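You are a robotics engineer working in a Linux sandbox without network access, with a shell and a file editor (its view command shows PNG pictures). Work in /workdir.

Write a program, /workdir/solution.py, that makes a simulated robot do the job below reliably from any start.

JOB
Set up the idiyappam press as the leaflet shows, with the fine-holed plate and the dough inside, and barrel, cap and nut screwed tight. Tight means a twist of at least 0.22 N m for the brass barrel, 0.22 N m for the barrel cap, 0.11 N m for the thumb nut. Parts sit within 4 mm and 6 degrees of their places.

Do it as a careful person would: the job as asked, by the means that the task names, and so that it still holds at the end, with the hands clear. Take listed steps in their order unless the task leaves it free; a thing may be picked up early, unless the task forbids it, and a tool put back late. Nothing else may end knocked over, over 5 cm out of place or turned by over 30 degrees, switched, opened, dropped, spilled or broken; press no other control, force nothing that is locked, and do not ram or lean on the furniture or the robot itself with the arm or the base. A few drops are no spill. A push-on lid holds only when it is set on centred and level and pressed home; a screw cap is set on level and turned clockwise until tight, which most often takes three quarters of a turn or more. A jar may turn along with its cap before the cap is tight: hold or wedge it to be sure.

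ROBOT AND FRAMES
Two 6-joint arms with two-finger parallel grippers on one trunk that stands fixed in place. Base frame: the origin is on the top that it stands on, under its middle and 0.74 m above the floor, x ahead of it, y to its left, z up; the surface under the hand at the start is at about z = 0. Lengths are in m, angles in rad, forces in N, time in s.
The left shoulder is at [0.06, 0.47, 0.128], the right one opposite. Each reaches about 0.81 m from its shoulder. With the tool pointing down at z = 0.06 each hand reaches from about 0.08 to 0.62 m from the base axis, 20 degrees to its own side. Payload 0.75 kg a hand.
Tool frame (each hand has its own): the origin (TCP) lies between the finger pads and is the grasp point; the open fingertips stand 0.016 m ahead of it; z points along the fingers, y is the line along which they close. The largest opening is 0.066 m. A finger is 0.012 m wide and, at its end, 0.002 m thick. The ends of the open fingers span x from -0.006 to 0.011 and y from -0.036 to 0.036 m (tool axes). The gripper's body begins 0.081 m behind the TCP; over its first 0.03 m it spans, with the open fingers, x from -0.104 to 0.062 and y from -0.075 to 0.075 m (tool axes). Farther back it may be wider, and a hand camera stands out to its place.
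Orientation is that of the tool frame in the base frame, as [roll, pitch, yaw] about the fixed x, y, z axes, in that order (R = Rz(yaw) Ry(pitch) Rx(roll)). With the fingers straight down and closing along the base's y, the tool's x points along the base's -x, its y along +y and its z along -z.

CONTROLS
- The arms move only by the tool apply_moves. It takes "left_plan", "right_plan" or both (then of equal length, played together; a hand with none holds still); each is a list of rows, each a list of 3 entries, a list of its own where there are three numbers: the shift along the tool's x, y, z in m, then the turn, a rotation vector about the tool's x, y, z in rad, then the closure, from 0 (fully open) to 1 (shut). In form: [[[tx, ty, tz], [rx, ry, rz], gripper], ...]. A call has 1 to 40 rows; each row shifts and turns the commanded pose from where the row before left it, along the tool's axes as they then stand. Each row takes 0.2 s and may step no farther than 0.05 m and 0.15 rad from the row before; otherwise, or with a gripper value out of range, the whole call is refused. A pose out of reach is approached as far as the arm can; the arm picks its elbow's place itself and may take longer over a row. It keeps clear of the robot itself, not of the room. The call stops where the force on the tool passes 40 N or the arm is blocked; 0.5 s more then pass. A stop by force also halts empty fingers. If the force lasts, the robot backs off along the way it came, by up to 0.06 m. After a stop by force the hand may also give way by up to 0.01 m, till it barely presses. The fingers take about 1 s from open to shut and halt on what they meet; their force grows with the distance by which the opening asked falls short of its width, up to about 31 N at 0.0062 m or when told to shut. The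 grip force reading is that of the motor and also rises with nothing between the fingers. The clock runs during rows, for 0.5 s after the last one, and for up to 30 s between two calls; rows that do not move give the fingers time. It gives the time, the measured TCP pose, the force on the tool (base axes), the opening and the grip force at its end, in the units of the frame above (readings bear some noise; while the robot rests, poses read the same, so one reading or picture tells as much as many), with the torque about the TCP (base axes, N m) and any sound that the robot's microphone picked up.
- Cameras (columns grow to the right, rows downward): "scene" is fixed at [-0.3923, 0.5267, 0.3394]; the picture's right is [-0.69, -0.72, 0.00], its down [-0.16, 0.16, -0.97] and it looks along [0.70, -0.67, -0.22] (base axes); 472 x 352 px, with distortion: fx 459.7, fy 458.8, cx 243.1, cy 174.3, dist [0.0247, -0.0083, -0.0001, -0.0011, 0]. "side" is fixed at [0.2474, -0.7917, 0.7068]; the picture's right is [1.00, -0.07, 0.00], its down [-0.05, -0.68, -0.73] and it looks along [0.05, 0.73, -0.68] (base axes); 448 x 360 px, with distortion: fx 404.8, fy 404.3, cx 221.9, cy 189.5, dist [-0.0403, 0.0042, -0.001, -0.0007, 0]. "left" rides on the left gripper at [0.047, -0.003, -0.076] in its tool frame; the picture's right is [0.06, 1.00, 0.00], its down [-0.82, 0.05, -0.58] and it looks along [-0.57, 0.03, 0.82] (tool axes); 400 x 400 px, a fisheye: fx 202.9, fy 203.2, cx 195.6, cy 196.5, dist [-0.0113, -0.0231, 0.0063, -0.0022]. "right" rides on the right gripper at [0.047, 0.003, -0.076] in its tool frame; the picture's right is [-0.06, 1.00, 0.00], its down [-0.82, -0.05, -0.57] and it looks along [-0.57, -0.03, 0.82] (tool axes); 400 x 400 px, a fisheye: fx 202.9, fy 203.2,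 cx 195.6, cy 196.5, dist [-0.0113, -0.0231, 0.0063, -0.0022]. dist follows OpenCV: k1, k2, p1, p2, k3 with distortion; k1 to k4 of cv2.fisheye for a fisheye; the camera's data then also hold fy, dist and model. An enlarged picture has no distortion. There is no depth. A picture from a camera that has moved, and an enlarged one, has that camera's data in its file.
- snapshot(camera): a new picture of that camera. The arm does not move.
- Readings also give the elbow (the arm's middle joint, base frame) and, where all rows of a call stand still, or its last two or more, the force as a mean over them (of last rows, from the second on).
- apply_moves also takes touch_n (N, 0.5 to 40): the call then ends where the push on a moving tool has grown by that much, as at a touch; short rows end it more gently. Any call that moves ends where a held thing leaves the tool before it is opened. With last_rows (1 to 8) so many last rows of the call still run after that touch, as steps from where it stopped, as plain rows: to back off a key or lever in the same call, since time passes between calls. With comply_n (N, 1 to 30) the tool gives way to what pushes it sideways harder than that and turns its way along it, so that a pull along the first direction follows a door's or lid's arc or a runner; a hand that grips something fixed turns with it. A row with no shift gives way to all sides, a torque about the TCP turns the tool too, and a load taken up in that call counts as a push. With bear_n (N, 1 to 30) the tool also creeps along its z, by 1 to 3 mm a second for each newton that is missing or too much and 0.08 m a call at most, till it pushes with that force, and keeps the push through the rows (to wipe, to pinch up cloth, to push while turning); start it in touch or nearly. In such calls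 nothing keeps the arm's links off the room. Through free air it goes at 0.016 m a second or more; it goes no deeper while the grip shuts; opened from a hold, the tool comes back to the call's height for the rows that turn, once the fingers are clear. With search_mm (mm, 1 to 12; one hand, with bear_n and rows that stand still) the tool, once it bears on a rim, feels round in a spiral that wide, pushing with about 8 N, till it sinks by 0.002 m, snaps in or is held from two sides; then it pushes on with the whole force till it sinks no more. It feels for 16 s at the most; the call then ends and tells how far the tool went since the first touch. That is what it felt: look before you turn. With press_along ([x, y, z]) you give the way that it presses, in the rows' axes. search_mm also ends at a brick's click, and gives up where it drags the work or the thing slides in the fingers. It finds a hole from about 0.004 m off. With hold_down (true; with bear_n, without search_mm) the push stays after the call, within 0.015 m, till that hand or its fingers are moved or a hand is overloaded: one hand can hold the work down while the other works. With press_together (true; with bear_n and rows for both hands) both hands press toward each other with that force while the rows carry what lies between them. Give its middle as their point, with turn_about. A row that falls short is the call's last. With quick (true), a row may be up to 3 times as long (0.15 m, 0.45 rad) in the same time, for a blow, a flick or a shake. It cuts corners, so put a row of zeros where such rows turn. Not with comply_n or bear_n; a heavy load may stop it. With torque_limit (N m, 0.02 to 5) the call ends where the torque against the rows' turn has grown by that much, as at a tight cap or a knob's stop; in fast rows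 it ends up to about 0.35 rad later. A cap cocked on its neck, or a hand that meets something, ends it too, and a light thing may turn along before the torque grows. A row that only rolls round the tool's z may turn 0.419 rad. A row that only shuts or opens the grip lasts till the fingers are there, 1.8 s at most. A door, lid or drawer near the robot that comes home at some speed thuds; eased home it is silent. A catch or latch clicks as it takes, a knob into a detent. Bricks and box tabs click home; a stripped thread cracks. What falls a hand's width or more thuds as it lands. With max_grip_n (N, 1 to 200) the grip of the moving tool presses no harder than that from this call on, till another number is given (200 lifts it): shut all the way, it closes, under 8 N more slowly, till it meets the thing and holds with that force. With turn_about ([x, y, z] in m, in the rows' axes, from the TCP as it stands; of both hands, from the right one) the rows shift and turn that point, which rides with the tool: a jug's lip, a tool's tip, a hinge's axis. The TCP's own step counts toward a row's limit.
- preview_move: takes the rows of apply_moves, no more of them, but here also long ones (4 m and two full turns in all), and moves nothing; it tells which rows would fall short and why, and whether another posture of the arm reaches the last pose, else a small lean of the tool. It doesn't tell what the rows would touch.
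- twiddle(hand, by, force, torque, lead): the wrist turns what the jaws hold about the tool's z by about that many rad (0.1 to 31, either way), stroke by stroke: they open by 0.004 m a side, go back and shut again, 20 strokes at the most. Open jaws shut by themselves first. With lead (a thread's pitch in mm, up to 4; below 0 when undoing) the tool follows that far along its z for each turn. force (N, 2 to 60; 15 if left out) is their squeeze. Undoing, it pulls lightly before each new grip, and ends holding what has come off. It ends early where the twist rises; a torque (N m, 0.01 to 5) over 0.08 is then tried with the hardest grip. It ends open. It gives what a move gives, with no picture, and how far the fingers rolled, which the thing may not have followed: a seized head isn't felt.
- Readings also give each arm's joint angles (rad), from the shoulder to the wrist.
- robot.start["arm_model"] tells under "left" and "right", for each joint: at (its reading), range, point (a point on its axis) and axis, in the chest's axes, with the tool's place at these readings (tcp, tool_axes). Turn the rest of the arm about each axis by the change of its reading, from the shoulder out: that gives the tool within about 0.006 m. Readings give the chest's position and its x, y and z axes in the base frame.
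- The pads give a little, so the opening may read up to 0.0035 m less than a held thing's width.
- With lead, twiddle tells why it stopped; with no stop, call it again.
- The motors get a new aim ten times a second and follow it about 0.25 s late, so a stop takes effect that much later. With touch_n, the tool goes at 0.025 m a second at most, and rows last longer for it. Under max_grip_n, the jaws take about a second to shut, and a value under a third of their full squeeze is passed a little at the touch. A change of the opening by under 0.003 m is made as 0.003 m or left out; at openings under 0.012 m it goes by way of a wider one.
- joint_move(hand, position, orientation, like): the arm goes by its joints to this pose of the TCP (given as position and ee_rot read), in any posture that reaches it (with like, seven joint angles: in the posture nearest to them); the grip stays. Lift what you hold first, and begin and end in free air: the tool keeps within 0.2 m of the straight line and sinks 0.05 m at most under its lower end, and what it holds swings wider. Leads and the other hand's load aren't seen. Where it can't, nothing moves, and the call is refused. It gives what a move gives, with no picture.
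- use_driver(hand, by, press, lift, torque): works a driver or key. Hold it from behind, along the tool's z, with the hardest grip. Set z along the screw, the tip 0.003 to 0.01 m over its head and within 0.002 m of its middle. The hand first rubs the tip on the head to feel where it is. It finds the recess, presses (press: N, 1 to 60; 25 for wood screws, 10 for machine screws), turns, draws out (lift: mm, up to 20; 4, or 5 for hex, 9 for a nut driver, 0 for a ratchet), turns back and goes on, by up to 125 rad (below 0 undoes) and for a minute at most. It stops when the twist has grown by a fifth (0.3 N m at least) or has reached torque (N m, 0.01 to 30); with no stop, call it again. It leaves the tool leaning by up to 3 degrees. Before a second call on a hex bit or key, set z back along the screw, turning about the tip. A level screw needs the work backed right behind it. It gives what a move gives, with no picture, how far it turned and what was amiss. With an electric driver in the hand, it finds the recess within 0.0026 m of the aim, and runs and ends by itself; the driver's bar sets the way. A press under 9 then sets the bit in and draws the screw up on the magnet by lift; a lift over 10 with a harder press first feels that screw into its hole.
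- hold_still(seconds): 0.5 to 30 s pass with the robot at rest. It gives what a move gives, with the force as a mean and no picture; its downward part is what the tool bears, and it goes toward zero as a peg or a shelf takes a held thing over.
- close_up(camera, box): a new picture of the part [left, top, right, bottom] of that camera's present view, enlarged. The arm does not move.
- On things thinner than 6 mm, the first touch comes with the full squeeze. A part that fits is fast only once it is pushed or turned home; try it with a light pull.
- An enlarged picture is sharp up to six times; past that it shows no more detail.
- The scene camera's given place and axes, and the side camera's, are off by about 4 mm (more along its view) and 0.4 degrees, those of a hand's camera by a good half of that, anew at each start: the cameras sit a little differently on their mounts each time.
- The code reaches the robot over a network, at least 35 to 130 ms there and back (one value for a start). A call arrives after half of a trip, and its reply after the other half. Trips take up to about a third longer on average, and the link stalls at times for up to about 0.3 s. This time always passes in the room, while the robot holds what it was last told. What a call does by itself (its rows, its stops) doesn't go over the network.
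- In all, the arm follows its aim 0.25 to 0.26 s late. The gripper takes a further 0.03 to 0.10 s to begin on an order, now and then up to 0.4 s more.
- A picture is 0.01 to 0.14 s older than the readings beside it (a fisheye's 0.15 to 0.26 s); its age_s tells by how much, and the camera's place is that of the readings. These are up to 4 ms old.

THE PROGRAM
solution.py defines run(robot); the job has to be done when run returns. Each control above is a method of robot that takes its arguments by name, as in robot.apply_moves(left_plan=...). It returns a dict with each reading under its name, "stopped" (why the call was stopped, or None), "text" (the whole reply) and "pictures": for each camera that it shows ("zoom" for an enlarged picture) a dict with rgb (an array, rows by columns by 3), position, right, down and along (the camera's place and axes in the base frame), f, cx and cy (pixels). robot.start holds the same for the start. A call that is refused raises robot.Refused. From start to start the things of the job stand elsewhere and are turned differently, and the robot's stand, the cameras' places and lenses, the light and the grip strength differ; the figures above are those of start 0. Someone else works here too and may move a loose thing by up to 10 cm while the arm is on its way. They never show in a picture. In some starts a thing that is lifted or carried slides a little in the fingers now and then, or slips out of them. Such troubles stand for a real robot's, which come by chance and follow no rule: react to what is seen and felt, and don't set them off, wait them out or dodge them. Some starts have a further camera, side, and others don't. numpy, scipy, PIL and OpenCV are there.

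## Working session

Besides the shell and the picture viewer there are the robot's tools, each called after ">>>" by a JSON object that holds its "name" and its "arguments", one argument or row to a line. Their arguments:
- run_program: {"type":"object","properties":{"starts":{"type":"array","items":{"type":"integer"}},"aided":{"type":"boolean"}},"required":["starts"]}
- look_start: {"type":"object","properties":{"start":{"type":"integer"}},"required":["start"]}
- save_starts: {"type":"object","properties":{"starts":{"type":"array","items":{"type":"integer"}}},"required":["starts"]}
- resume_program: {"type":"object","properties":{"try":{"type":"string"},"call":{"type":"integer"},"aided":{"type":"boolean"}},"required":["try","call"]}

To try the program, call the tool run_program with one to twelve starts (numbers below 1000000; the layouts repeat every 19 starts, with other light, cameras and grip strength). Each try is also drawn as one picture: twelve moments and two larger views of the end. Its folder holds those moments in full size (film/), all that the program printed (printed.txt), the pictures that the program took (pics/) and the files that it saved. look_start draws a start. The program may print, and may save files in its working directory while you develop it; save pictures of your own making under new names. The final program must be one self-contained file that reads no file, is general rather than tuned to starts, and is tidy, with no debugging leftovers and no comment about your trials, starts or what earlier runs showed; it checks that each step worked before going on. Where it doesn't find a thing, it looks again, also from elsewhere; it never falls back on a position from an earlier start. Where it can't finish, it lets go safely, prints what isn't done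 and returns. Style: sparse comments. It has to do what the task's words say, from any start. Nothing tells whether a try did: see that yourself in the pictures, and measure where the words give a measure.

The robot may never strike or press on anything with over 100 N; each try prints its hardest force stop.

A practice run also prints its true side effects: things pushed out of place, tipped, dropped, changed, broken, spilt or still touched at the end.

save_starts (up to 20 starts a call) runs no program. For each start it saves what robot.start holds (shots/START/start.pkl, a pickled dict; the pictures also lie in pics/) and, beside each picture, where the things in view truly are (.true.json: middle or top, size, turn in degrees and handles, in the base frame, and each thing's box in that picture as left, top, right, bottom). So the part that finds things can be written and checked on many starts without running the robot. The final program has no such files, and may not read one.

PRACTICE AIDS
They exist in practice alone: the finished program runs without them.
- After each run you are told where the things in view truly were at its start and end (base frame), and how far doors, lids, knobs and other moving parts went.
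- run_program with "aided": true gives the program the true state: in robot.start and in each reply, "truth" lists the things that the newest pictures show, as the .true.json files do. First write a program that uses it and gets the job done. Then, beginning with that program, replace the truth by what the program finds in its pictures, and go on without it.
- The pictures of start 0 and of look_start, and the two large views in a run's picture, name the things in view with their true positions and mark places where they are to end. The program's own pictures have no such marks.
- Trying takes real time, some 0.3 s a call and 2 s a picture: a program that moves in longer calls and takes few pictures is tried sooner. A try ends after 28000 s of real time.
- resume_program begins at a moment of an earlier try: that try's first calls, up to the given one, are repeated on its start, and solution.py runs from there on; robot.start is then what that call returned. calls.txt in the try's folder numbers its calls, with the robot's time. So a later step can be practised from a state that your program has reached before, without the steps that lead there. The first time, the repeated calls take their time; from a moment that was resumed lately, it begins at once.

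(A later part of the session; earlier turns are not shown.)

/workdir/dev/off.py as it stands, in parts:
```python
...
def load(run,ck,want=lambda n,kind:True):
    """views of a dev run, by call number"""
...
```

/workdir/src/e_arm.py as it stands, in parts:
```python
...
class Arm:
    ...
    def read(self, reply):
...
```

View /workdir/runs/097_start214/film.png

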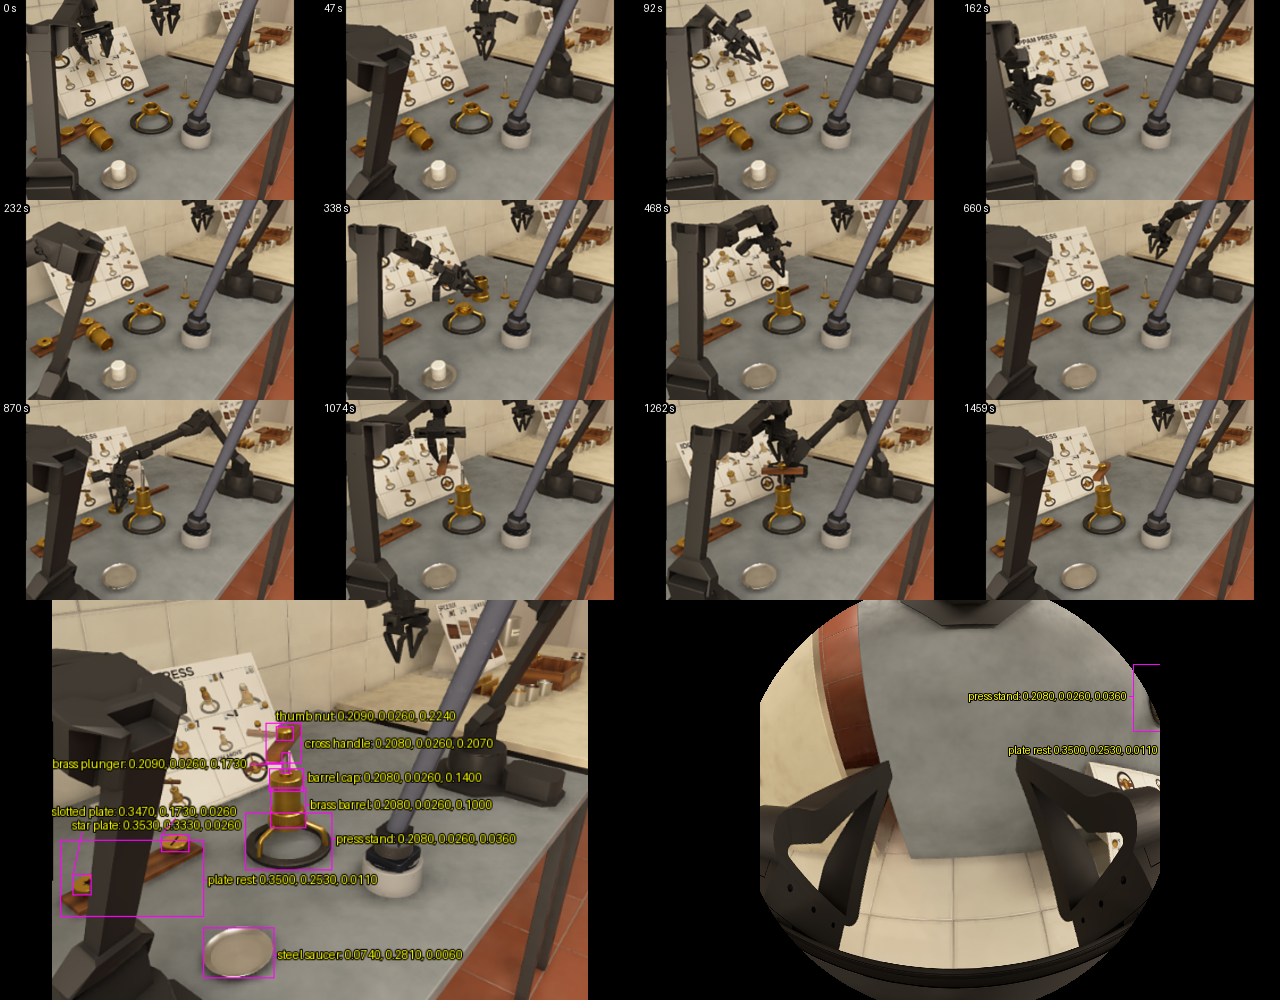

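```bash
cd /workdir; cp solution.py /tmp/solution_097.py; python3 - <<'E'
import ast,re,collections
s=open('solution.py').read(); t=ast.parse(s)
words=collections.Counter(re.findall(r'[A-Za-z_]\w*',s))
defs=set()
for n in ast.walk(t):
    if isinstance(n,(ast.FunctionDef,ast.ClassDef)): defs.add(n.name)
    if isinstance(n,ast.Name) and isinstance(n.ctx,ast.Store): defs.add(n.id)
    if isinstance(n,ast.Attribute) and isinstance(n.ctx,ast.Store): defs.add(n.attr)
    if isinstance(n,ast.arg): defs.add(n.arg)
print('once only:',[d for d in defs if words[d]<2])
for f in ast.walk(t):
    if isinstance(f,ast.FunctionDef):
        st={n.id for n in ast.walk(f) if isinstance(n,ast.Name) and isinstance(n.ctx,ast.Store)}|{a.arg for a in ast.walk(f) if isinstance(a,ast.arg)}
        ld={n.id for n in ast.walk(f) if isinstance(n,ast.Name) and isinstance(n.ctx,ast.Load)}
        u=st-ld-{'_','self'}
        if u: print(f.name,u)
print([l.strip() for l in s.split('\n') if 'print(' in l])
print(sum('#' in l for l in s.split('\n')),'comment lines')
E
grep -n "#" solution.py | grep -v "# ------" | cut -c1-170; sed -n 60,95p src/e_arm.py; sed -n 75,124p src/f_room.py
```

```text
once only: []
edges {'eye'}
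surface {'step'}
edges {'eye'}
hit {'V'}
sight_stand {'spot'}
['print(f"Trouble: {trouble}.")', 'print("Not done: " + ", ".join(part.name for part in job.to_do) + "." if job.to_do else "The press is set up.")']
24 comment lines
299:TILTS = np.r_[np.arange(-165, 181, 15), 40, 130, -140] * DEG  # the last three just allow a low part to be turned over
381:        self.barrel.tilts = TILTS[abs(TILTS + 5 * DEG) < 136 * DEG]  # the fingers have to pass its collar
382:        self.plate.least_score = 0.68  # from above it is much like the plunger's disc
383:        self.dough.least_score, self.dough.least_fit = 0.4, 0.6  # its outline is much like the barrel's bore
384:        self.nut.least_fit = 0.46  # its side mirrors what is round it
405:# Convex pieces of the finger on the +y side, y counted from its pad.
542:            prior = root @ root.T * max(weights.sum() / 10, 1)  # the edge points' errors go together
634:            return np.r_[q[0].clip(JOINT_LOW[0], JOINT_HIGH[0]), q[1:]]  # the first joint has no more to give
804:COLUMN, COLUMN_RADIUS = np.arange(-0.1, 0.03, 0.02)[:, None] * UP, 0.085  # under a shoulder; its hand is kept off
1075:        agility = random.choice([0, 0.5], (count, 1))  # half of them keep their turn, so that no way of lying is lost
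1545:DOUBT = 0.08  # how much better a fit has to be where the part is not expected
1727:SQUARE_TOP = 0.014  # above the handle's seat
1728:FEELING = ((0.0065, 95, 15), (0.0015, 19, 9))  # the handle's height, and its turn forth and back in degrees

    def read(self, reply):
        self.reply = reply
        R = Rotation.from_euler("xyz", reply[self.side + "_ee_rot"]).as_matrix()
        self.q = self.angles(pose(reply[self.side + "_position"], R))
        self.tool = self.tool_at(self.q)
        self.width = reply[self.side + "_gripper_width"]
        if self.load:
            self.load.T = self.tool @ self.in_hand

    def holding(self, T):
        """The tool pose that has the load at T."""
        return T @ inverse(self.in_hand)

    def pull(self, q):
        """How far the command has to lie beyond q to make up for sag and friction."""
        fore = FOREARM * np.sin(q[1] + q[2])
        span = fore + UPPER_ARM * np.sin(q[1] + ELBOW_BEND)
        sag = np.array([0, -38 * span, -27 * fore, 0, 0, 0])
        friction = np.array([2.5, 3 + 22 * abs(span), 5.2, 2.5, 2.8, 2])
        return (sag + friction * self.lead) * 1e-3 + self.trim

    def take_aim(self):
        """Puts the commanded pose, unknown after a stop, where the arm stands."""
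        self.lead = np.zeros(6)
        q = self.q + self.pull(self.q)
        aim = self.chain(q)[2]
        self.read(self.robot.joint_move(
            hand=self.side, position=aim[:3, 3].tolist(), like=np.insert(q, 2, 0).tolist(),
            orientation=Rotation.from_matrix(aim[:3, :3]).as_euler("xyz").tolist()))
        self.aim = aim

    def plan(self, steps):
        return {self.side + "_plan": [[S[:3, 3].tolist(), rot_log(S[:3, :3]).tolist(), self.closure] for S in steps]}

    def is_allowed(self, poses):
        inward = unit((self.arm.shoulder - T[:3, 3]) * [1, 1, 0])
        for pull_in in (0, 0.03, 0.07, 0.12):
            higher = self.arm.reach(shifted(T, max(height - T[2, 3], 0) * UP + pull_in * inward + aside), 0.3)
            if higher is not None and np.abs(higher - q).max() < 1.2:
                return higher
        return q

    def spaced(self, corners, step):
        path = []
        for a, b in zip(corners, corners[1:]):
            middle = self.arm.chain((a + b) / 2)[2]
            d = np.abs(gap(self.arm.chain(a)[2], middle)) + np.abs(gap(self.arm.chain(b)[2], middle))
            n = int(max(norm(d[:3]) / step, norm(d[3:]) / 0.11, np.abs(b - a).max() / 0.14)) + 1
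            if np.abs(b - a).max() > 1e-6:
                path += [a + (b - a) * k / n for k in range(1, n + 1)]
        return path or [corners[-1]]

    def route(self, goal):
        """The clearest of some ways to the posture goal."""
        arm = self.arm
        start, measure = arm.q, lambda q: self.gap(q, arm.width, arm.in_hand)
        ends = min(measure(start), measure(goal))
        ways = [[start, self.raised(start, height), self.raised(goal, height), goal]
                for height in (0.15, 0.19, 0.23, 0.27, 0.31)]
        for a, b in [way[1:3] for way in ways[::2]]:
            drawn_in = [np.r_[q[0], -0.35, 1.75, 0, 1.74, q[5]] for q in (a, b)]
            ways += [[start, a, drawn_in[0], b, goal], [start, a, drawn_in[1], b, goal],
                     [start, a, *drawn_in, b, goal]]
        a, b = ways[3][1:3]
        for aside in 0.1 * circle(1, 1):
            out, back = ([self.raised(q, 0, aside / 2), self.raised(q, 0.27, aside)] for q in (start, goal))
            ways += [[start, out[1], b, goal], [start, a, back[1], goal],
                     [start, *out, b, goal], [start, a, *back[::-1], goal]]
        ways.insert(0 if apart(arm.tool, arm.tool_at(goal)) < 0.06 else 5, [start, goal])
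        best, best_gap = None, min(0.006, 0.5 * ends)
        for way in ways:
            path = self.spaced(way, 0.03 if arm.load else 0.04)
            least = 1.0
            for q in self.spaced(way, 0.015):
                near_end = min(np.abs(q - start).max(), np.abs(q - goal).max())
                least = min(least, measure(q) + max(0.02 - ends, 0) * max(1 - near_end / 0.12, 0))
                if least <= best_gap:
                    break
            else:
                best, best_gap = path, least
                if least > 0.018:
                    break
        if best is None:
            raise Trouble(f"there is no clear way for the {arm.side} arm")
        return best
```

>>> {"name": "run_program", "arguments": {
  "starts": [224,225,226,227,228,229,230,231,232,233,234,235],
  "aided": false
}}

```text
start 224: the program ran to its end; ended at 1092 s after 689 calls; force stops 0; side effects: none; picture: runs/098_start224/film.png
truly, at the start (base frame, m): press stand middle [0.186, -0.031, 0.036], turned 105.0 degrees; fine-holed plate middle [0.292, 0.232, 0.026], turned -105.0 degrees; dough roll middle [0.102, 0.309, 0.027], turned -110.0 degrees; brass plunger middle [0.185, -0.215, 0.053], turned 26.0 degrees; cross handle middle [0.258, -0.302, 0.008], turned 99.0 degrees; brass barrel middle [0.125, 0.122, 0.029], turned -6.0 degrees; barrel cap middle [0.08, -0.259, 0.012], turned -73.0 degrees; thumb nut middle [-0.006, -0.356, 0.01], turned 56.0 degrees; steel canister middle [0.54, 0.57, 0.068], turned -76.0 degrees; star plate middle [0.313, 0.309, 0.026], turned -105.0 degrees; plate rest middle [0.292, 0.232, 0.011], turned -105.0 degrees; slotted plate middle [0.272, 0.154, 0.026], turned -75.0 degrees; steel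 saucer middle [0.102, 0.309, 0.006], turned -110.0 degrees; leaflet middle [0.494, -0.085, 0.133], turned -92.0 degrees
truly, at the end (base frame, m): press stand middle [0.186, -0.031, 0.036], turned 105.0 degrees; fine-holed plate middle [0.187, -0.031, 0.072], turned -46.0 degrees; dough roll middle [0.186, -0.03, 0.098], turned -39.0 degrees; brass plunger middle [0.186, -0.031, 0.173], turned -137.0 degrees; cross handle middle [0.186, -0.032, 0.207], turned 45.0 degrees; brass barrel middle [0.186, -0.031, 0.1], turned -136.0 degrees; barrel cap middle [0.186, -0.031, 0.14], turned 137.0 degrees; thumb nut middle [0.186, -0.031, 0.224], turned 134.0 degrees; star plate middle [0.313, 0.309, 0.026], turned -105.0 degrees; steel canister middle [0.54, 0.57, 0.068], turned -76.0 degrees; plate rest middle [0.292, 0.232, 0.011], turned -105.0 degrees; steel saucer middle [0.102, 0.309, 0.006], turned -110.0 degrees; slotted plate middle [0.272, 0.154, 0.026], turned -75.0 degrees
The press is set up.

start 225: the program ran to its end; ended at 1351 s after 796 calls; force stops 0; side effects: none; picture: runs/098_start225/film.png
truly, at the start (base frame, m): press stand middle [0.326, -0.054, 0.036], turned 3.0 degrees; fine-holed plate middle [0.446, 0.208, 0.026], turned -81.0 degrees; dough roll middle [0.246, 0.287, 0.027], turned -100.0 degrees; brass plunger middle [0.393, -0.31, 0.053], turned 36.0 degrees; cross handle middle [0.118, -0.108, 0.008], turned -78.0 degrees; brass barrel middle [0.25, 0.134, 0.029], turned 35.0 degrees; barrel cap middle [0.253, -0.395, 0.012], turned 25.0 degrees; thumb nut middle [0.403, -0.181, 0.01], turned -147.0 degrees; slotted plate middle [0.459, 0.129, 0.026], turned -51.0 degrees; plate rest middle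 [0.446, 0.208, 0.011], turned -81.0 degrees; steel saucer middle [0.246, 0.287, 0.006], turned -100.0 degrees; star plate middle [0.433, 0.287, 0.026], turned -81.0 degrees; leaflet middle [0.612, -0.13, 0.133], turned -90.0 degrees
truly, at the end (base frame, m): press stand middle [0.317, -0.068, 0.036], turned 4.0 degrees; fine-holed plate middle [0.316, -0.068, 0.072], turned -46.0 degrees; dough roll middle [0.318, -0.067, 0.098], turned -41.0 degrees; brass plunger middle [0.317, -0.068, 0.173], turned 152.0 degrees; cross handle middle [0.317, -0.069, 0.207], turned 64.0 degrees; brass barrel middle [0.317, -0.068, 0.1], turned -103.0 degrees; barrel cap middle [0.317, -0.068, 0.14], turned 103.0 degrees; thumb nut middle [0.317, -0.068, 0.224], turned 17.0 degrees; steel saucer middle [0.246, 0.287, 0.006], turned -100.0 degrees; star plate middle [0.433, 0.286, 0.026], turned -81.0 degrees; plate rest middle [0.446, 0.208, 0.011], turned -81.0 degrees; steel canister middle [0.69, 0.52, 0.068], turned -76.0 degrees
Trouble: the handle is not where it was.
Trouble: the handle is not where it was.
Trouble: the stand is not where it was.
The press is set up.

start 226: the program ran to its end; ended at 1100 s after 710 calls; force stops 0; side effects: none; picture: runs/098_start226/film.png
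truly, at the start (base frame, m): press stand middle [0.332, 0.069, 0.036], turned -104.0 degrees; fine-holed plate middle [0.428, 0.302, 0.026], turned -103.0 degrees; dough roll middle [0.215, 0.354, 0.027], turned -69.0 degrees; brass plunger middle [0.372, -0.292, 0.053], turned 175.0 degrees; cross handle middle [0.411, -0.172, 0.008], turned 52.0 degrees; brass barrel middle [0.166, 0.192, 0.029], turned -47.0 degrees; barrel cap middle [0.362, -0.386, 0.012], turned -137.0 degrees; thumb nut middle [0.184, -0.182, 0.01], turned 48.0 degrees; slotted plate middle [0.41, 0.224, 0.026], turned -73.0 degrees; plate rest middle [0.428, 0.302, 0.011], turned -103.0 degrees; steel saucer middle [0.215, 0.354, 0.006], turned -69.0 degrees; star plate middle [0.446, 0.38, 0.026], turned -103.0 degrees; leaflet middle [0.647, -0.049, 0.133], turned -88.0 degrees
truly, at the end (base frame, m): press stand middle [0.331, 0.069, 0.036], turned -104.0 degrees; fine-holed plate middle [0.331, 0.069, 0.072], turned -90.0 degrees; dough roll middle [0.332, 0.068, 0.098], turned 20.0 degrees; brass plunger middle [0.332, 0.068, 0.173], turned 165.0 degrees; cross handle middle [0.332, 0.068, 0.207], turned -104.0 degrees; brass barrel middle [0.331, 0.069, 0.1], turned -134.0 degrees; barrel cap middle [0.331, 0.069, 0.14], turned -149.0 degrees; thumb nut middle [0.332, 0.068, 0.224], turned -12.0 degrees; star plate middle [0.446, 0.38, 0.026], turned -103.0 degrees; steel saucer middle [0.215, 0.354, 0.006], turned -69.0 degrees; plate rest middle [0.428, 0.302, 0.011], turned -103.0 degrees; slotted plate middle [0.41, 0.224, 0.026], turned -73.0 degrees; steel canister middle [0.69, 0.62, 0.068], turned -76.0 degrees
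The press is set up.

start 227: the program ran to its end; ended at 1478 s after 885 calls; force stops 0; side effects: none; picture: runs/098_start227/film.png
truly, at the start (base frame, m): press stand middle [0.39, -0.024, 0.036], turned -55.0 degrees; fine-holed plate middle [0.434, 0.298, 0.026], turned -89.0 degrees; dough roll middle [0.276, 0.32, 0.027], turned -111.0 degrees; brass plunger middle [0.158, -0.037, 0.053], turned 67.0 degrees; cross handle middle [0.395, -0.316, 0.008], turned 89.0 degrees; brass barrel middle [0.261, 0.197, 0.029], turned -164.0 degrees; barrel cap middle [0.192, -0.242, 0.012], turned 115.0 degrees; thumb nut middle [0.467, -0.172, 0.01], turned -89.0 degrees; slotted plate middle [0.435, 0.218, 0.026], turned -59.0 degrees; leaflet middle [0.641, -0.019, 0.133], turned -86.0 degrees; plate rest middle [0.434, 0.298, 0.011], turned -89.0 degrees; steel saucer middle [0.276, 0.32, 0.006], turned -111.0 degrees; star plate middle [0.432, 0.378, 0.026], turned -89.0 degrees
truly, at the end (base frame, m): press stand middle [0.357, -0.094, 0.036], turned -49.0 degrees; fine-holed plate middle [0.356, -0.093, 0.072], turned -136.0 degrees; dough roll middle [0.357, -0.094, 0.098], turned 128.0 degrees; brass plunger middle [0.356, -0.094, 0.173], turned -20.0 degrees; cross handle middle [0.357, -0.094, 0.207], turned -110.0 degrees; brass barrel middle [0.357, -0.094, 0.1], turned -34.0 degrees; barrel cap middle [0.357, -0.094, 0.14], turned 86.0 degrees; thumb nut middle [0.356, -0.094, 0.224], turned 26.0 degrees; star plate middle [0.432, 0.378, 0.026], turned -89.0 degrees; steel saucer middle [0.276, 0.32, 0.006], turned -111.0 degrees; plate rest middle [0.434, 0.298, 0.011], turned -89.0 degrees; slotted plate middle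 [0.435, 0.218, 0.026], turned -59.0 degrees; steel canister middle [0.69, 0.62, 0.068], turned -76.0 degrees
Trouble: the right arm fell short (stopped in row 24 (right hand): the held thing left the tool; the commanded pose is now the measured one).
Trouble: the right arm fell short (stopped in row 5 (right hand): the held thing left the tool; the commanded pose is now the measured one).
Trouble: the right arm fell short (stopped in row 5 (right hand): the held thing left the tool; the commanded pose is now the measured one).
The press is set up.

start 228: the program ran to its end; ended at 1005 s after 658 calls; force stops 0; side effects: none; picture: runs/098_start228/film.png
truly, at the start (base frame, m): press stand middle [0.288, -0.08, 0.036], turned -119.0 degrees; fine-holed plate middle [0.416, 0.177, 0.026], turned -92.0 degrees; dough roll middle [0.211, 0.283, 0.027], turned -58.0 degrees; brass plunger middle [0.253, -0.29, 0.053], turned 158.0 degrees; cross handle middle [0.437, -0.178, 0.008], turned -89.0 degrees; brass barrel middle [0.24, 0.124, 0.029], turned 37.0 degrees; barrel cap middle [0.287, -0.397, 0.012], turned 59.0 degrees; thumb nut middle [0.536, -0.312, 0.01], turned -102.0 degrees; slotted plate middle [0.413, 0.097, 0.026], turned -62.0 degrees; plate rest middle [0.416, 0.177, 0.011], turned -92.0 degrees; star plate middle [0.418, 0.257, 0.026], turned -92.0 degrees; leaflet middle [0.645, -0.022, 0.133], turned -84.0 degrees; steel saucer middle [0.211, 0.283, 0.006], turned -58.0 degrees
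truly, at the end (base frame, m): press stand middle [0.287, -0.08, 0.036], turned -119.0 degrees; fine-holed plate middle [0.288, -0.08, 0.072], turned -60.0 degrees; dough roll middle [0.287, -0.08, 0.098], turned 5.0 degrees; brass plunger middle [0.287, -0.08, 0.173], turned 152.0 degrees; cross handle middle [0.288, -0.08, 0.207], turned 62.0 degrees; brass barrel middle [0.287, -0.08, 0.1], turned -106.0 degrees; barrel cap middle [0.287, -0.08, 0.14], turned -30.0 degrees; thumb nut middle [0.287, -0.08, 0.224], turned 125.0 degrees; steel saucer middle [0.211, 0.283, 0.006], turned -58.0 degrees; star plate middle [0.418, 0.257, 0.026], turned -92.0 degrees; plate rest middle [0.416, 0.177, 0.011], turned -92.0 degrees; steel canister middle [0.69, 0.52, 0.068], turned -76.0 degrees
Trouble: the nut is not where it was.
The press is set up.

start 229: the program ran to its end; ended at 1158 s after 706 calls; force stops 0; side effects: none; picture: runs/098_start229/film.png
truly, at the start (base frame, m): press stand middle [0.233, 0.105, 0.036], turned -73.0 degrees; fine-holed plate middle [0.404, 0.346, 0.026], turned -96.0 degrees; dough roll middle [0.285, 0.378, 0.027], turned -96.0 degrees; brass plunger middle [0.461, 0.099, 0.053], turned -152.0 degrees; cross handle middle [0.54, -0.328, 0.008], turned 70.0 degrees; brass barrel middle [0.515, 0.313, 0.029], turned 51.0 degrees; barrel cap middle [0.238, -0.411, 0.012], turned -152.0 degrees; thumb nut middle [0.289, -0.076, 0.01], turned 165.0 degrees; slotted plate middle [0.397, 0.266, 0.026], turned -66.0 degrees; leaflet middle [0.625, -0.017, 0.133], turned -95.0 degrees; plate rest middle [0.404, 0.346, 0.011], turned -96.0 degrees; steel saucer middle [0.285, 0.378, 0.006], turned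 -96.0 degrees; star plate middle [0.412, 0.425, 0.026], turned -96.0 degrees
truly, at the end (base frame, m): press stand middle [0.233, 0.105, 0.036], turned -73.0 degrees; fine-holed plate middle [0.233, 0.105, 0.072], turned -165.0 degrees; dough roll middle [0.232, 0.106, 0.098], turned -133.0 degrees; brass plunger middle [0.232, 0.105, 0.173], turned -69.0 degrees; cross handle middle [0.232, 0.105, 0.207], turned 107.0 degrees; brass barrel middle [0.233, 0.105, 0.1], turned -134.0 degrees; barrel cap middle [0.233, 0.105, 0.14], turned 80.0 degrees; thumb nut middle [0.232, 0.105, 0.224], turned -73.0 degrees; star plate middle [0.412, 0.425, 0.026], turned -96.0 degrees; steel saucer middle [0.285, 0.378, 0.006], turned -96.0 degrees; plate rest middle [0.404, 0.346, 0.011], turned -96.0 degrees; slotted plate middle [0.396, 0.266, 0.026], turned -66.0 degrees; steel canister middle [0.69, 0.62, 0.068], turned -76.0 degrees
Trouble: the cap is not where it was.
The press is set up.

start 230: the program ran to its end; ended at 961 s after 614 calls; force stops 0; side effects: none; picture: runs/098_start230/film.png
truly, at the start (base frame, m): press stand middle [0.267, -0.09, 0.036], turned -107.0 degrees; fine-holed plate middle [0.407, 0.162, 0.026], turned -88.0 degrees; dough roll middle [0.198, 0.242, 0.027], turned -80.0 degrees; brass plunger middle [0.287, -0.439, 0.053], turned -50.0 degrees; cross handle middle [0.397, -0.256, 0.008], turned 31.0 degrees; brass barrel middle [0.212, 0.076, 0.029], turned -26.0 degrees; barrel cap middle [0.275, -0.251, 0.012], turned 115.0 degrees; thumb nut middle [0.464, -0.418, 0.01], turned 174.0 degrees; slotted plate middle [0.41, 0.082, 0.026], turned -58.0 degrees; plate rest middle [0.407, 0.162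, 0.011], turned -88.0 degrees; leaflet middle [0.607, -0.139, 0.133], turned -91.0 degrees; star plate middle [0.405, 0.242, 0.026], turned -88.0 degrees; steel saucer middle [0.198, 0.242, 0.006], turned -80.0 degrees
truly, at the end (base frame, m): press stand middle [0.266, -0.089, 0.036], turned -108.0 degrees; fine-holed plate middle [0.266, -0.089, 0.072], turned 148.0 degrees; dough roll middle [0.267, -0.089, 0.098], turned 52.0 degrees; brass plunger middle [0.266, -0.09, 0.173], turned 161.0 degrees; cross handle middle [0.266, -0.09, 0.206], turned -110.0 degrees; brass barrel middle [0.266, -0.089, 0.1], turned 134.0 degrees; barrel cap middle [0.266, -0.089, 0.14], turned 176.0 degrees; thumb nut middle [0.266, -0.09, 0.224], turned -54.0 degrees; star plate middle [0.405, 0.241, 0.026], turned -88.0 degrees; steel saucer middle [0.197, 0.242, 0.006], turned -80.0 degrees; steel canister middle [0.64, 0.47, 0.068], turned -76.0 degrees; plate rest middle [0.407, 0.162, 0.011], turned -88.0 degrees
The press is set up.

start 231: the program ran to its end; ended at 1210 s after 745 calls; force stops 0; side effects: none; picture: runs/098_start231/film.png
truly, at the start (base frame, m): press stand middle [0.181, 0.004, 0.036], turned 160.0 degrees; fine-holed plate middle [0.307, 0.287, 0.026], turned -88.0 degrees; dough roll middle [0.16, 0.316, 0.027], turned -105.0 degrees; brass plunger middle [0.048, -0.143, 0.053], turned 7.0 degrees; cross handle middle [0.183, -0.249, 0.008], turned 179.0 degrees; brass barrel middle [0.361, 0.04, 0.029], turned -73.0 degrees; barrel cap middle [0.454, -0.296, 0.012], turned 75.0 degrees; thumb nut middle [0.129, -0.158, 0.01], turned -92.0 degrees; leaflet middle [0.563, 0.057, 0.133], turned -90.0 degrees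; slotted plate middle [0.31, 0.207, 0.026], turned -58.0 degrees; plate rest middle [0.307, 0.287, 0.011], turned -88.0 degrees; star plate middle [0.305, 0.367, 0.026], turned -88.0 degrees; steel saucer middle [0.16, 0.316, 0.006], turned -105.0 degrees
truly, at the end (base frame, m): press stand middle [0.19, 0.011, 0.036], turned 162.0 degrees; fine-holed plate middle [0.19, 0.011, 0.072], turned -150.0 degrees; dough roll middle [0.189, 0.01, 0.098], turned -31.0 degrees; brass plunger middle [0.19, 0.011, 0.173], turned 102.0 degrees; cross handle middle [0.19, 0.011, 0.207], turned -77.0 degrees; brass barrel middle [0.19, 0.011, 0.1], turned 136.0 degrees; barrel cap middle [0.19, 0.011, 0.14], turned -45.0 degrees; thumb nut middle [0.19, 0.011, 0.224], turned -159.0 degrees; star plate middle [0.305, 0.367, 0.026], turned -88.0 degrees; plate rest middle [0.307, 0.287, 0.011], turned -88.0 degrees; steel saucer middle [0.16, 0.316, 0.006], turned -105.0 degrees; steel canister middle [0.59, 0.62, 0.068], turned -76.0 degrees; slotted plate middle [0.31, 0.207, 0.026], turned -58.0 degrees
Trouble: the cap is not where it was.
The press is set up.

start 232: the program ran to its end; ended at 1144 s after 709 calls; force stops 0; side effects: none; picture: runs/098_start232/film.png
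truly, at the start (base frame, m): press stand middle [0.234, 0.031, 0.036], turned 131.0 degrees; fine-holed plate middle [0.366, 0.3, 0.026], turned -93.0 degrees; dough roll middle [0.247, 0.365, 0.027], turned -91.0 degrees; brass plunger middle [0.121, -0.147, 0.053], turned 55.0 degrees; cross handle middle [0.186, -0.241, 0.008], turned -150.0 degrees; brass barrel middle [0.073, 0.209, 0.04], turned -71.0 degrees; barrel cap middle [0.366, -0.195, 0.012], turned 124.0 degrees; thumb nut middle [0.085, -0.069, 0.01], turned 110.0 degrees; slotted plate middle [0.361, 0.22, 0.026], turned -63.0 degrees; leaflet middle [0.546, -0.04, 0.133], turned -94.0 degrees; plate rest middle [0.366, 0.3, 0.011], turned -93.0 degrees; star plate middle [0.37, 0.38, 0.026], turned -93.0 degrees; steel saucer middle [0.247, 0.365, 0.006], turned -91.0 degrees
truly, at the end (base frame, m): press stand middle [0.234, 0.031, 0.036], turned 131.0 degrees; fine-holed plate middle [0.234, 0.03, 0.072], turned -30.0 degrees; dough roll middle [0.234, 0.029, 0.098], turned -51.0 degrees; brass plunger middle [0.233, 0.031, 0.173], turned -137.0 degrees; cross handle middle [0.233, 0.031, 0.207], turned 131.0 degrees; brass barrel middle [0.234, 0.031, 0.1], turned 169.0 degrees; barrel cap middle [0.234, 0.031, 0.14], turned 19.0 degrees; thumb nut middle [0.233, 0.031, 0.224], turned -56.0 degrees; star plate middle [0.37, 0.38, 0.026], turned -93.0 degrees; steel saucer middle [0.246, 0.365, 0.006], turned -91.0 degrees; plate rest middle [0.366, 0.3, 0.011], turned -93.0 degrees; steel canister middle [0.59, 0.62, 0.068], turned -76.0 degrees; slotted plate middle [0.361, 0.22, 0.026], turned -63.0 degrees
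Trouble: the nut is not where it was.
The press is set up.

start 233: the program ran to its end; ended at 1450 s after 878 calls; force stops 0; side effects: none; picture: runs/098_start233/film.png
truly, at the start (base frame, m): press stand middle [0.188, 0.008, 0.036], turned 114.0 degrees; fine-holed plate middle [0.35, 0.253, 0.026], turned -92.0 degrees; dough roll middle [0.074, 0.281, 0.027], turned -120.0 degrees; brass plunger middle [0.206, -0.243, 0.053], turned -116.0 degrees; cross handle middle [0.338, -0.206, 0.008], turned 82.0 degrees; brass barrel middle [0.228, 0.213, 0.029], turned 169.0 degrees; barrel cap middle [0.123, -0.202, 0.012], turned -44.0 degrees; thumb nut middle [0.355, -0.057, 0.01], turned 155.0 degrees; slotted plate middle [0.347, 0.173, 0.026], turned -62.0 degrees; leaflet middle [0.523, -0.032, 0.133], turned -96.0 degrees; plate rest middle [0.35, 0.253, 0.011], turned -92.0 degrees; star plate middle [0.353, 0.333, 0.026], turned -92.0 degrees; steel saucer middle [0.074, 0.281, 0.006], turned -120.0 degrees
truly, at the end (base frame, m): press stand middle [0.217, 0.03, 0.036], turned 114.0 degrees; fine-holed plate middle [0.217, 0.03, 0.072], turned -17.0 degrees; dough roll middle [0.218, 0.03, 0.098], turned -65.0 degrees; brass plunger middle [0.217, 0.03, 0.173], turned -36.0 degrees; cross handle middle [0.217, 0.03, 0.206], turned -127.0 degrees; brass barrel middle [0.217, 0.03, 0.1], turned -131.0 degrees; barrel cap middle [0.217, 0.03, 0.14], turned 166.0 degrees; thumb nut middle [0.217, 0.03, 0.224], turned 5.0 degrees; star plate middle [0.353, 0.333, 0.026], turned -92.0 degrees; plate rest middle [0.35, 0.253, 0.011], turned -92.0 degrees; steel canister middle [0.59, 0.62, 0.068], turned -76.0 degrees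; steel saucer middle [0.074, 0.281, 0.006], turned -120.0 degrees; slotted plate middle [0.347, 0.173, 0.026], turned -62.0 degrees
Trouble: the left arm fell short (stopped in row 5 (left hand): the held thing left the tool; the commanded pose is now the measured one).
Trouble: the right arm fell short (stopped in row 4 (right hand): the held thing left the tool; the commanded pose is now the measured one).
Trouble: the cap is not where it was.
The press is set up.

start 234: the program ran to its end; ended at 941 s after 617 calls; force stops 0; side effects: none; picture: runs/098_start234/film.png
truly, at the start (base frame, m): press stand middle [0.223, -0.086, 0.036], turned 87.0 degrees; fine-holed plate middle [0.299, 0.144, 0.026], turned -90.0 degrees; dough roll middle [0.075, 0.196, 0.027], turned -117.0 degrees; brass plunger middle [0.138, -0.225, 0.053], turned -68.0 degrees; cross handle middle [0.363, -0.087, 0.008], turned 94.0 degrees; brass barrel middle [0.149, 0.047, 0.029], turned -1.0 degrees; barrel cap middle [0.195, -0.331, 0.012], turned -96.0 degrees; thumb nut middle [0.384, -0.345, 0.01], turned -144.0 degrees; slotted plate middle [0.298, 0.064, 0.026], turned -60.0 degrees; plate rest middle [0.299, 0.144, 0.011], turned -90.0 degrees; star plate middle [0.299, 0.224, 0.026], turned -90.0 degrees; leaflet middle [0.541, -0.122, 0.133], turned -85.0 degrees; steel saucer middle [0.075, 0.196, 0.006], turned -117.0 degrees
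truly, at the end (base frame, m): press stand middle [0.222, -0.086, 0.036], turned 88.0 degrees; fine-holed plate middle [0.222, -0.087, 0.072], turned 91.0 degrees; dough roll middle [0.224, -0.087, 0.098], turned -38.0 degrees; brass plunger middle [0.222, -0.087, 0.173], turned -94.0 degrees; cross handle middle [0.222, -0.087, 0.207], turned 86.0 degrees; brass barrel middle [0.222, -0.086, 0.1], turned -118.0 degrees; barrel cap middle [0.222, -0.086, 0.14], turned -5.0 degrees; thumb nut middle [0.222, -0.087, 0.224], turned 48.0 degrees; steel canister middle [0.59, 0.47, 0.068], turned -76.0 degrees; star plate middle [0.299, 0.224, 0.026], turned -90.0 degrees; plate rest middle [0.299, 0.144, 0.011], turned -90.0 degrees; steel saucer middle [0.075, 0.196, 0.006], turned -117.0 degrees
The press is set up.

start 235: the program ran to its end; ended at 1086 s after 716 calls; force stops 0; side effects: none; picture: runs/098_start235/film.png
truly, at the start (base frame, m): press stand middle [0.159, -0.055, 0.036], turned -97.0 degrees; fine-holed plate middle [0.319, 0.229, 0.026], turned -90.0 degrees; dough roll middle [0.175, 0.282, 0.027], turned -60.0 degrees; brass plunger middle [0.226, -0.235, 0.053], turned -1.0 degrees; cross handle middle [0.315, -0.368, 0.008], turned -18.0 degrees; brass barrel middle [0.166, 0.106, 0.029], turned 108.0 degrees; barrel cap middle [0.12, -0.225, 0.012], turned -154.0 degrees; thumb nut middle [0.301, 0.024, 0.01], turned -8.0 degrees; steel canister middle [0.59, 0.52, 0.068], turned -76.0 degrees; star plate middle [0.32, 0.309, 0.026], turned -90.0 degrees; plate rest middle [0.319, 0.229, 0.011], turned -90.0 degrees; steel saucer middle [0.175, 0.282, 0.006], turned -60.0 degrees; slotted plate middle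 [0.319, 0.149, 0.026], turned -60.0 degrees; leaflet middle [0.53, -0.175, 0.133], turned -95.0 degrees
truly, at the end (base frame, m): press stand middle [0.191, -0.063, 0.036], turned -98.0 degrees; fine-holed plate middle [0.191, -0.063, 0.072], turned 15.0 degrees; dough roll middle [0.19, -0.063, 0.098], turned 51.0 degrees; brass plunger middle [0.191, -0.064, 0.173], turned -99.0 degrees; cross handle middle [0.19, -0.064, 0.207], turned 81.0 degrees; brass barrel middle [0.191, -0.063, 0.1], turned -135.0 degrees; barrel cap middle [0.191, -0.063, 0.14], turned 93.0 degrees; thumb nut middle [0.191, -0.064, 0.224], turned -162.0 degrees; star plate middle [0.32, 0.309, 0.026], turned -90.0 degrees; steel canister middle [0.59, 0.52, 0.068], turned -76.0 degrees; steel saucer middle [0.175, 0.282, 0.006], turned -60.0 degrees; plate rest middle [0.319, 0.229, 0.011], turned -90.0 degrees; slotted plate middle [0.319, 0.149, 0.026], turned -60.0 degrees; leaflet middle [0.53, -0.175, 0.133], turned -95.0 degrees
Trouble: the cap is not where it was.
The press is set up.
```

```bash
cd /workdir; ls runs/098_start231/film | head -20 | tr '\n' ' '; python3 - <<'E'
import cv2,glob,numpy as np
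rows=[]
for r in ('098_start229','098_start231','098_start235','098_start225','098_start232'):
    f=sorted(glob.glob(f'runs/{r}/film/*'))
    ims=[cv2.imread(x) for x in f]
    ims=[i for i in ims if i.shape==ims[0].shape]
    pick=[ims[k] for k in ((5,7,8) if r[-3:] in('229','231','235') else (7,8,9))]
    rows.append(np.hstack([cv2.resize(i[int(i.shape[0]*0.15):int(i.shape[0]*0.8)],(420,215)) for i in pick]))
cv2.imwrite('/tmp/m.png',np.vstack(rows))
E
```

```text
00_0s.png 01_48s.png 02_86s.png 03_138s.png 04_198s.png 05_278s.png 06_432s.png 07_608s.png 08_791s.png 09_927s.png 10_1086s.png 11_1210s.png 
```

View /tmp/m.png

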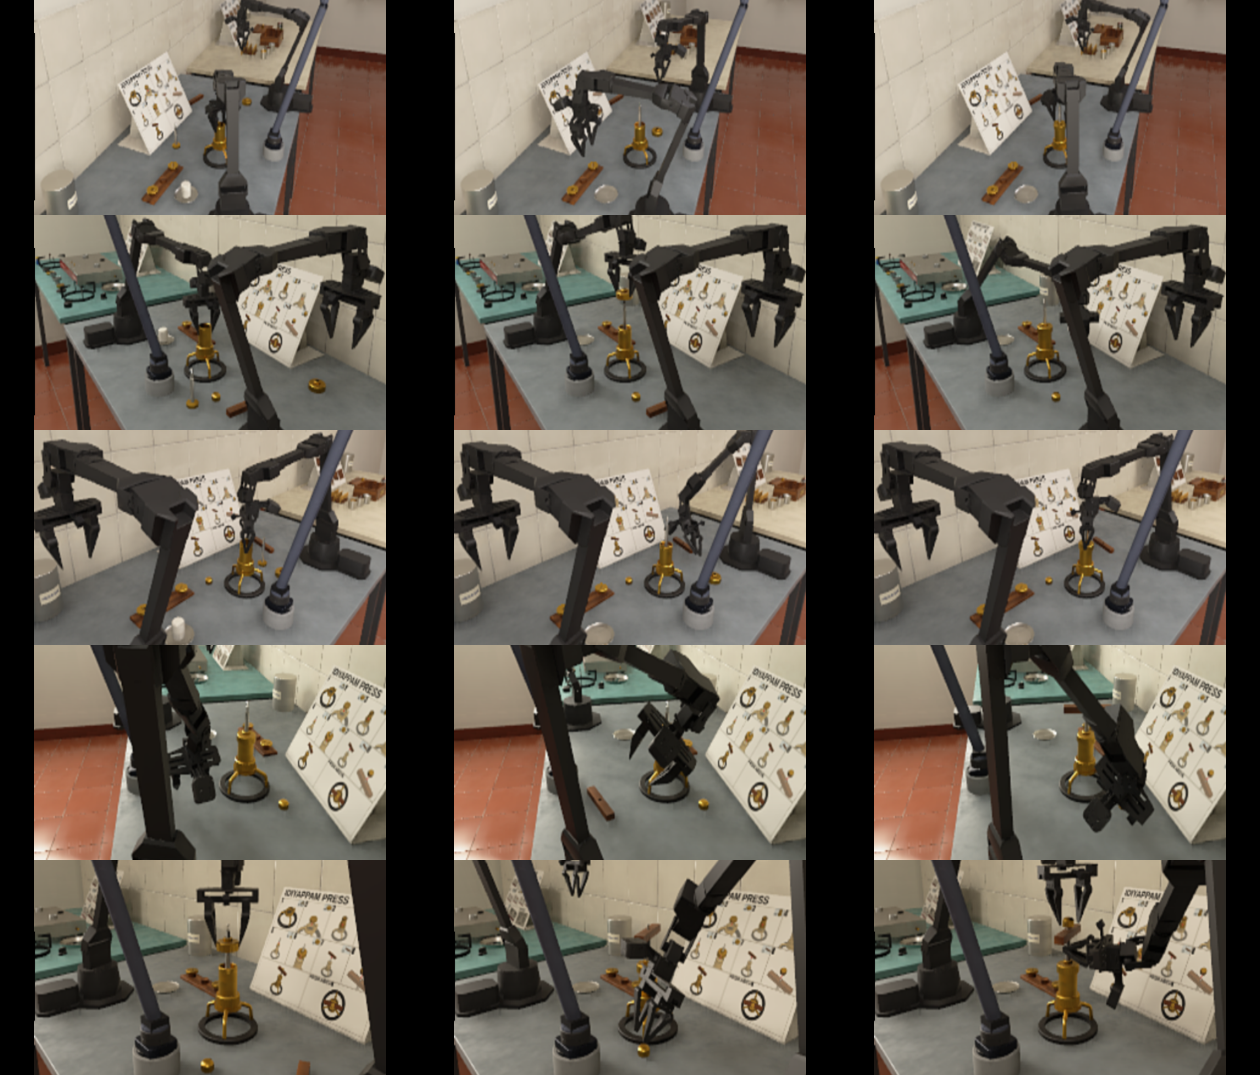

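```bash
cd /workdir; python3 - <<'E'
import cv2,glob,numpy as np,re
ims=[]
for r in ('097_start221','097_start222','098_start225','098_start228','098_start229','098_start231','098_start232','098_start233','098_start235'):
    f=sorted(glob.glob(f'runs/{r}/pics/*.png'),key=lambda x:int(x.split('/')[-1].split('_')[0]))
    kinds=[x.split('_')[-1][:-4] for x in f]
    for i in range(30,len(f)):
        if kinds[i]!='zoom' and kinds[i-1]=='zoom' and all(k!='zoom' for k in kinds[i:i+4]):
            im=cv2.resize(cv2.imread(f[i-1]),(200,200)); cv2.putText(im,r[-3:]+' '+f[i-1].split('/')[-1][:3],(3,16),0,0.55,(0,255,255),2); ims.append(im)
while len(ims)%6: ims.append(ims[0]*0)
cv2.imwrite('/tmp/m.png',np.vstack([np.hstack(ims[i:i+6]) for i in range(0,len(ims),6)])); print(len(ims))
E
```

```text
18
```

View /tmp/m.png

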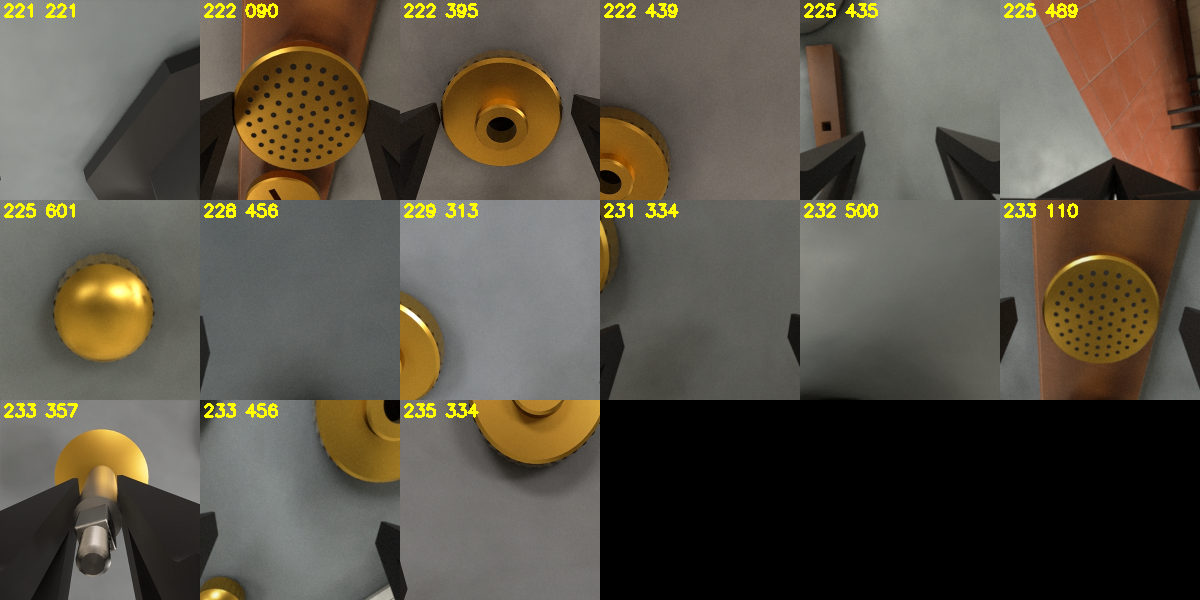

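```bash
cd /workdir; python3 - <<'E'
import cv2,glob,numpy as np,json
r='098_start225'
f=sorted(glob.glob(f'runs/{r}/pics/*.png'),key=lambda x:int(x.split('/')[-1].split('_')[0]))
f=[x for x in f if 433<=int(x.split('/')[-1].split('_')[0])<=640]
print(' '.join(x.split('/')[-1][:5] for x in f))
z=[x for x in f if 'zoom' in x][:36]; ims=[]
for x in z:
    im=cv2.resize(cv2.imread(x),(150,150)); cv2.putText(im,x.split('/')[-1][:3],(3,14),0,0.5,(0,255,255),2); ims.append(im)
while len(ims)%9: ims.append(ims[0]*0)
cv2.imwrite('/tmp/m.png',np.vstack([np.hstack(ims[i:i+9]) for i in range(0,len(ims),9)]))
for x in z[:10]:
    j=json.load(open(x[:-4]+'.json')); p,a=np.array(j['position']),np.array(j['along']); print(x[-12:],p.round(2),(p-a*p[2]/a[2]).round(2))
E
```

```text
435_z 441_l 443_l 445_l 447_l 450_r 453_r 455_r 457_r 459_z 461_z 463_z 465_z 469_z 473_z 475_z 477_z 481_z 485_z 489_z 498_l 500_l 503_l 505_l 508_r 510_r 512_r 514_r 516_z 518_z 520_z 523_z 526_z 528_z 530_z 535_z 537_z 541_z 545_z 547_z 549_z 552_z 555_z 556_z 557_z 559_z 577_z 578_z 579_z 582_z 584_z 586_z 591_z 593_z 594_z 597_z 601_z 606_l 608_l 610_l 612_l 615_r 617_r 619_r 621_r 623_z 625_z 628_z 630_z 632_z 635_z 637_z 639_z
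435_zoom.png [ 0.13 -0.14  0.16] [ 0.13 -0.16  0.  ]
459_zoom.png [ 0.23 -0.22  0.23] [-0.6   0.08  0.  ]
461_zoom.png [ 0.12 -0.25  0.16] [ 0.15 -0.18  0.  ]
463_zoom.png [ 0.11 -0.24  0.28] [ 0.22 -0.05  0.  ]
465_zoom.png [ 0.22 -0.22  0.23] [-0.04 -0.36  0.  ]
469_zoom.png [ 0.15 -0.23  0.13] [ 0.11 -0.1   0.  ]
473_zoom.png [ 0.12 -0.07  0.1 ] [ 0.07 -0.18  0.  ]
475_zoom.png [ 0.08 -0.08  0.1 ] [ 0.04 -0.19  0.  ]
477_zoom.png [ 0.08 -0.08  0.09] [ 0.04 -0.18  0.  ]
481_zoom.png [ 0.16 -0.06  0.13] [ 0.1  -0.19  0.  ]
```

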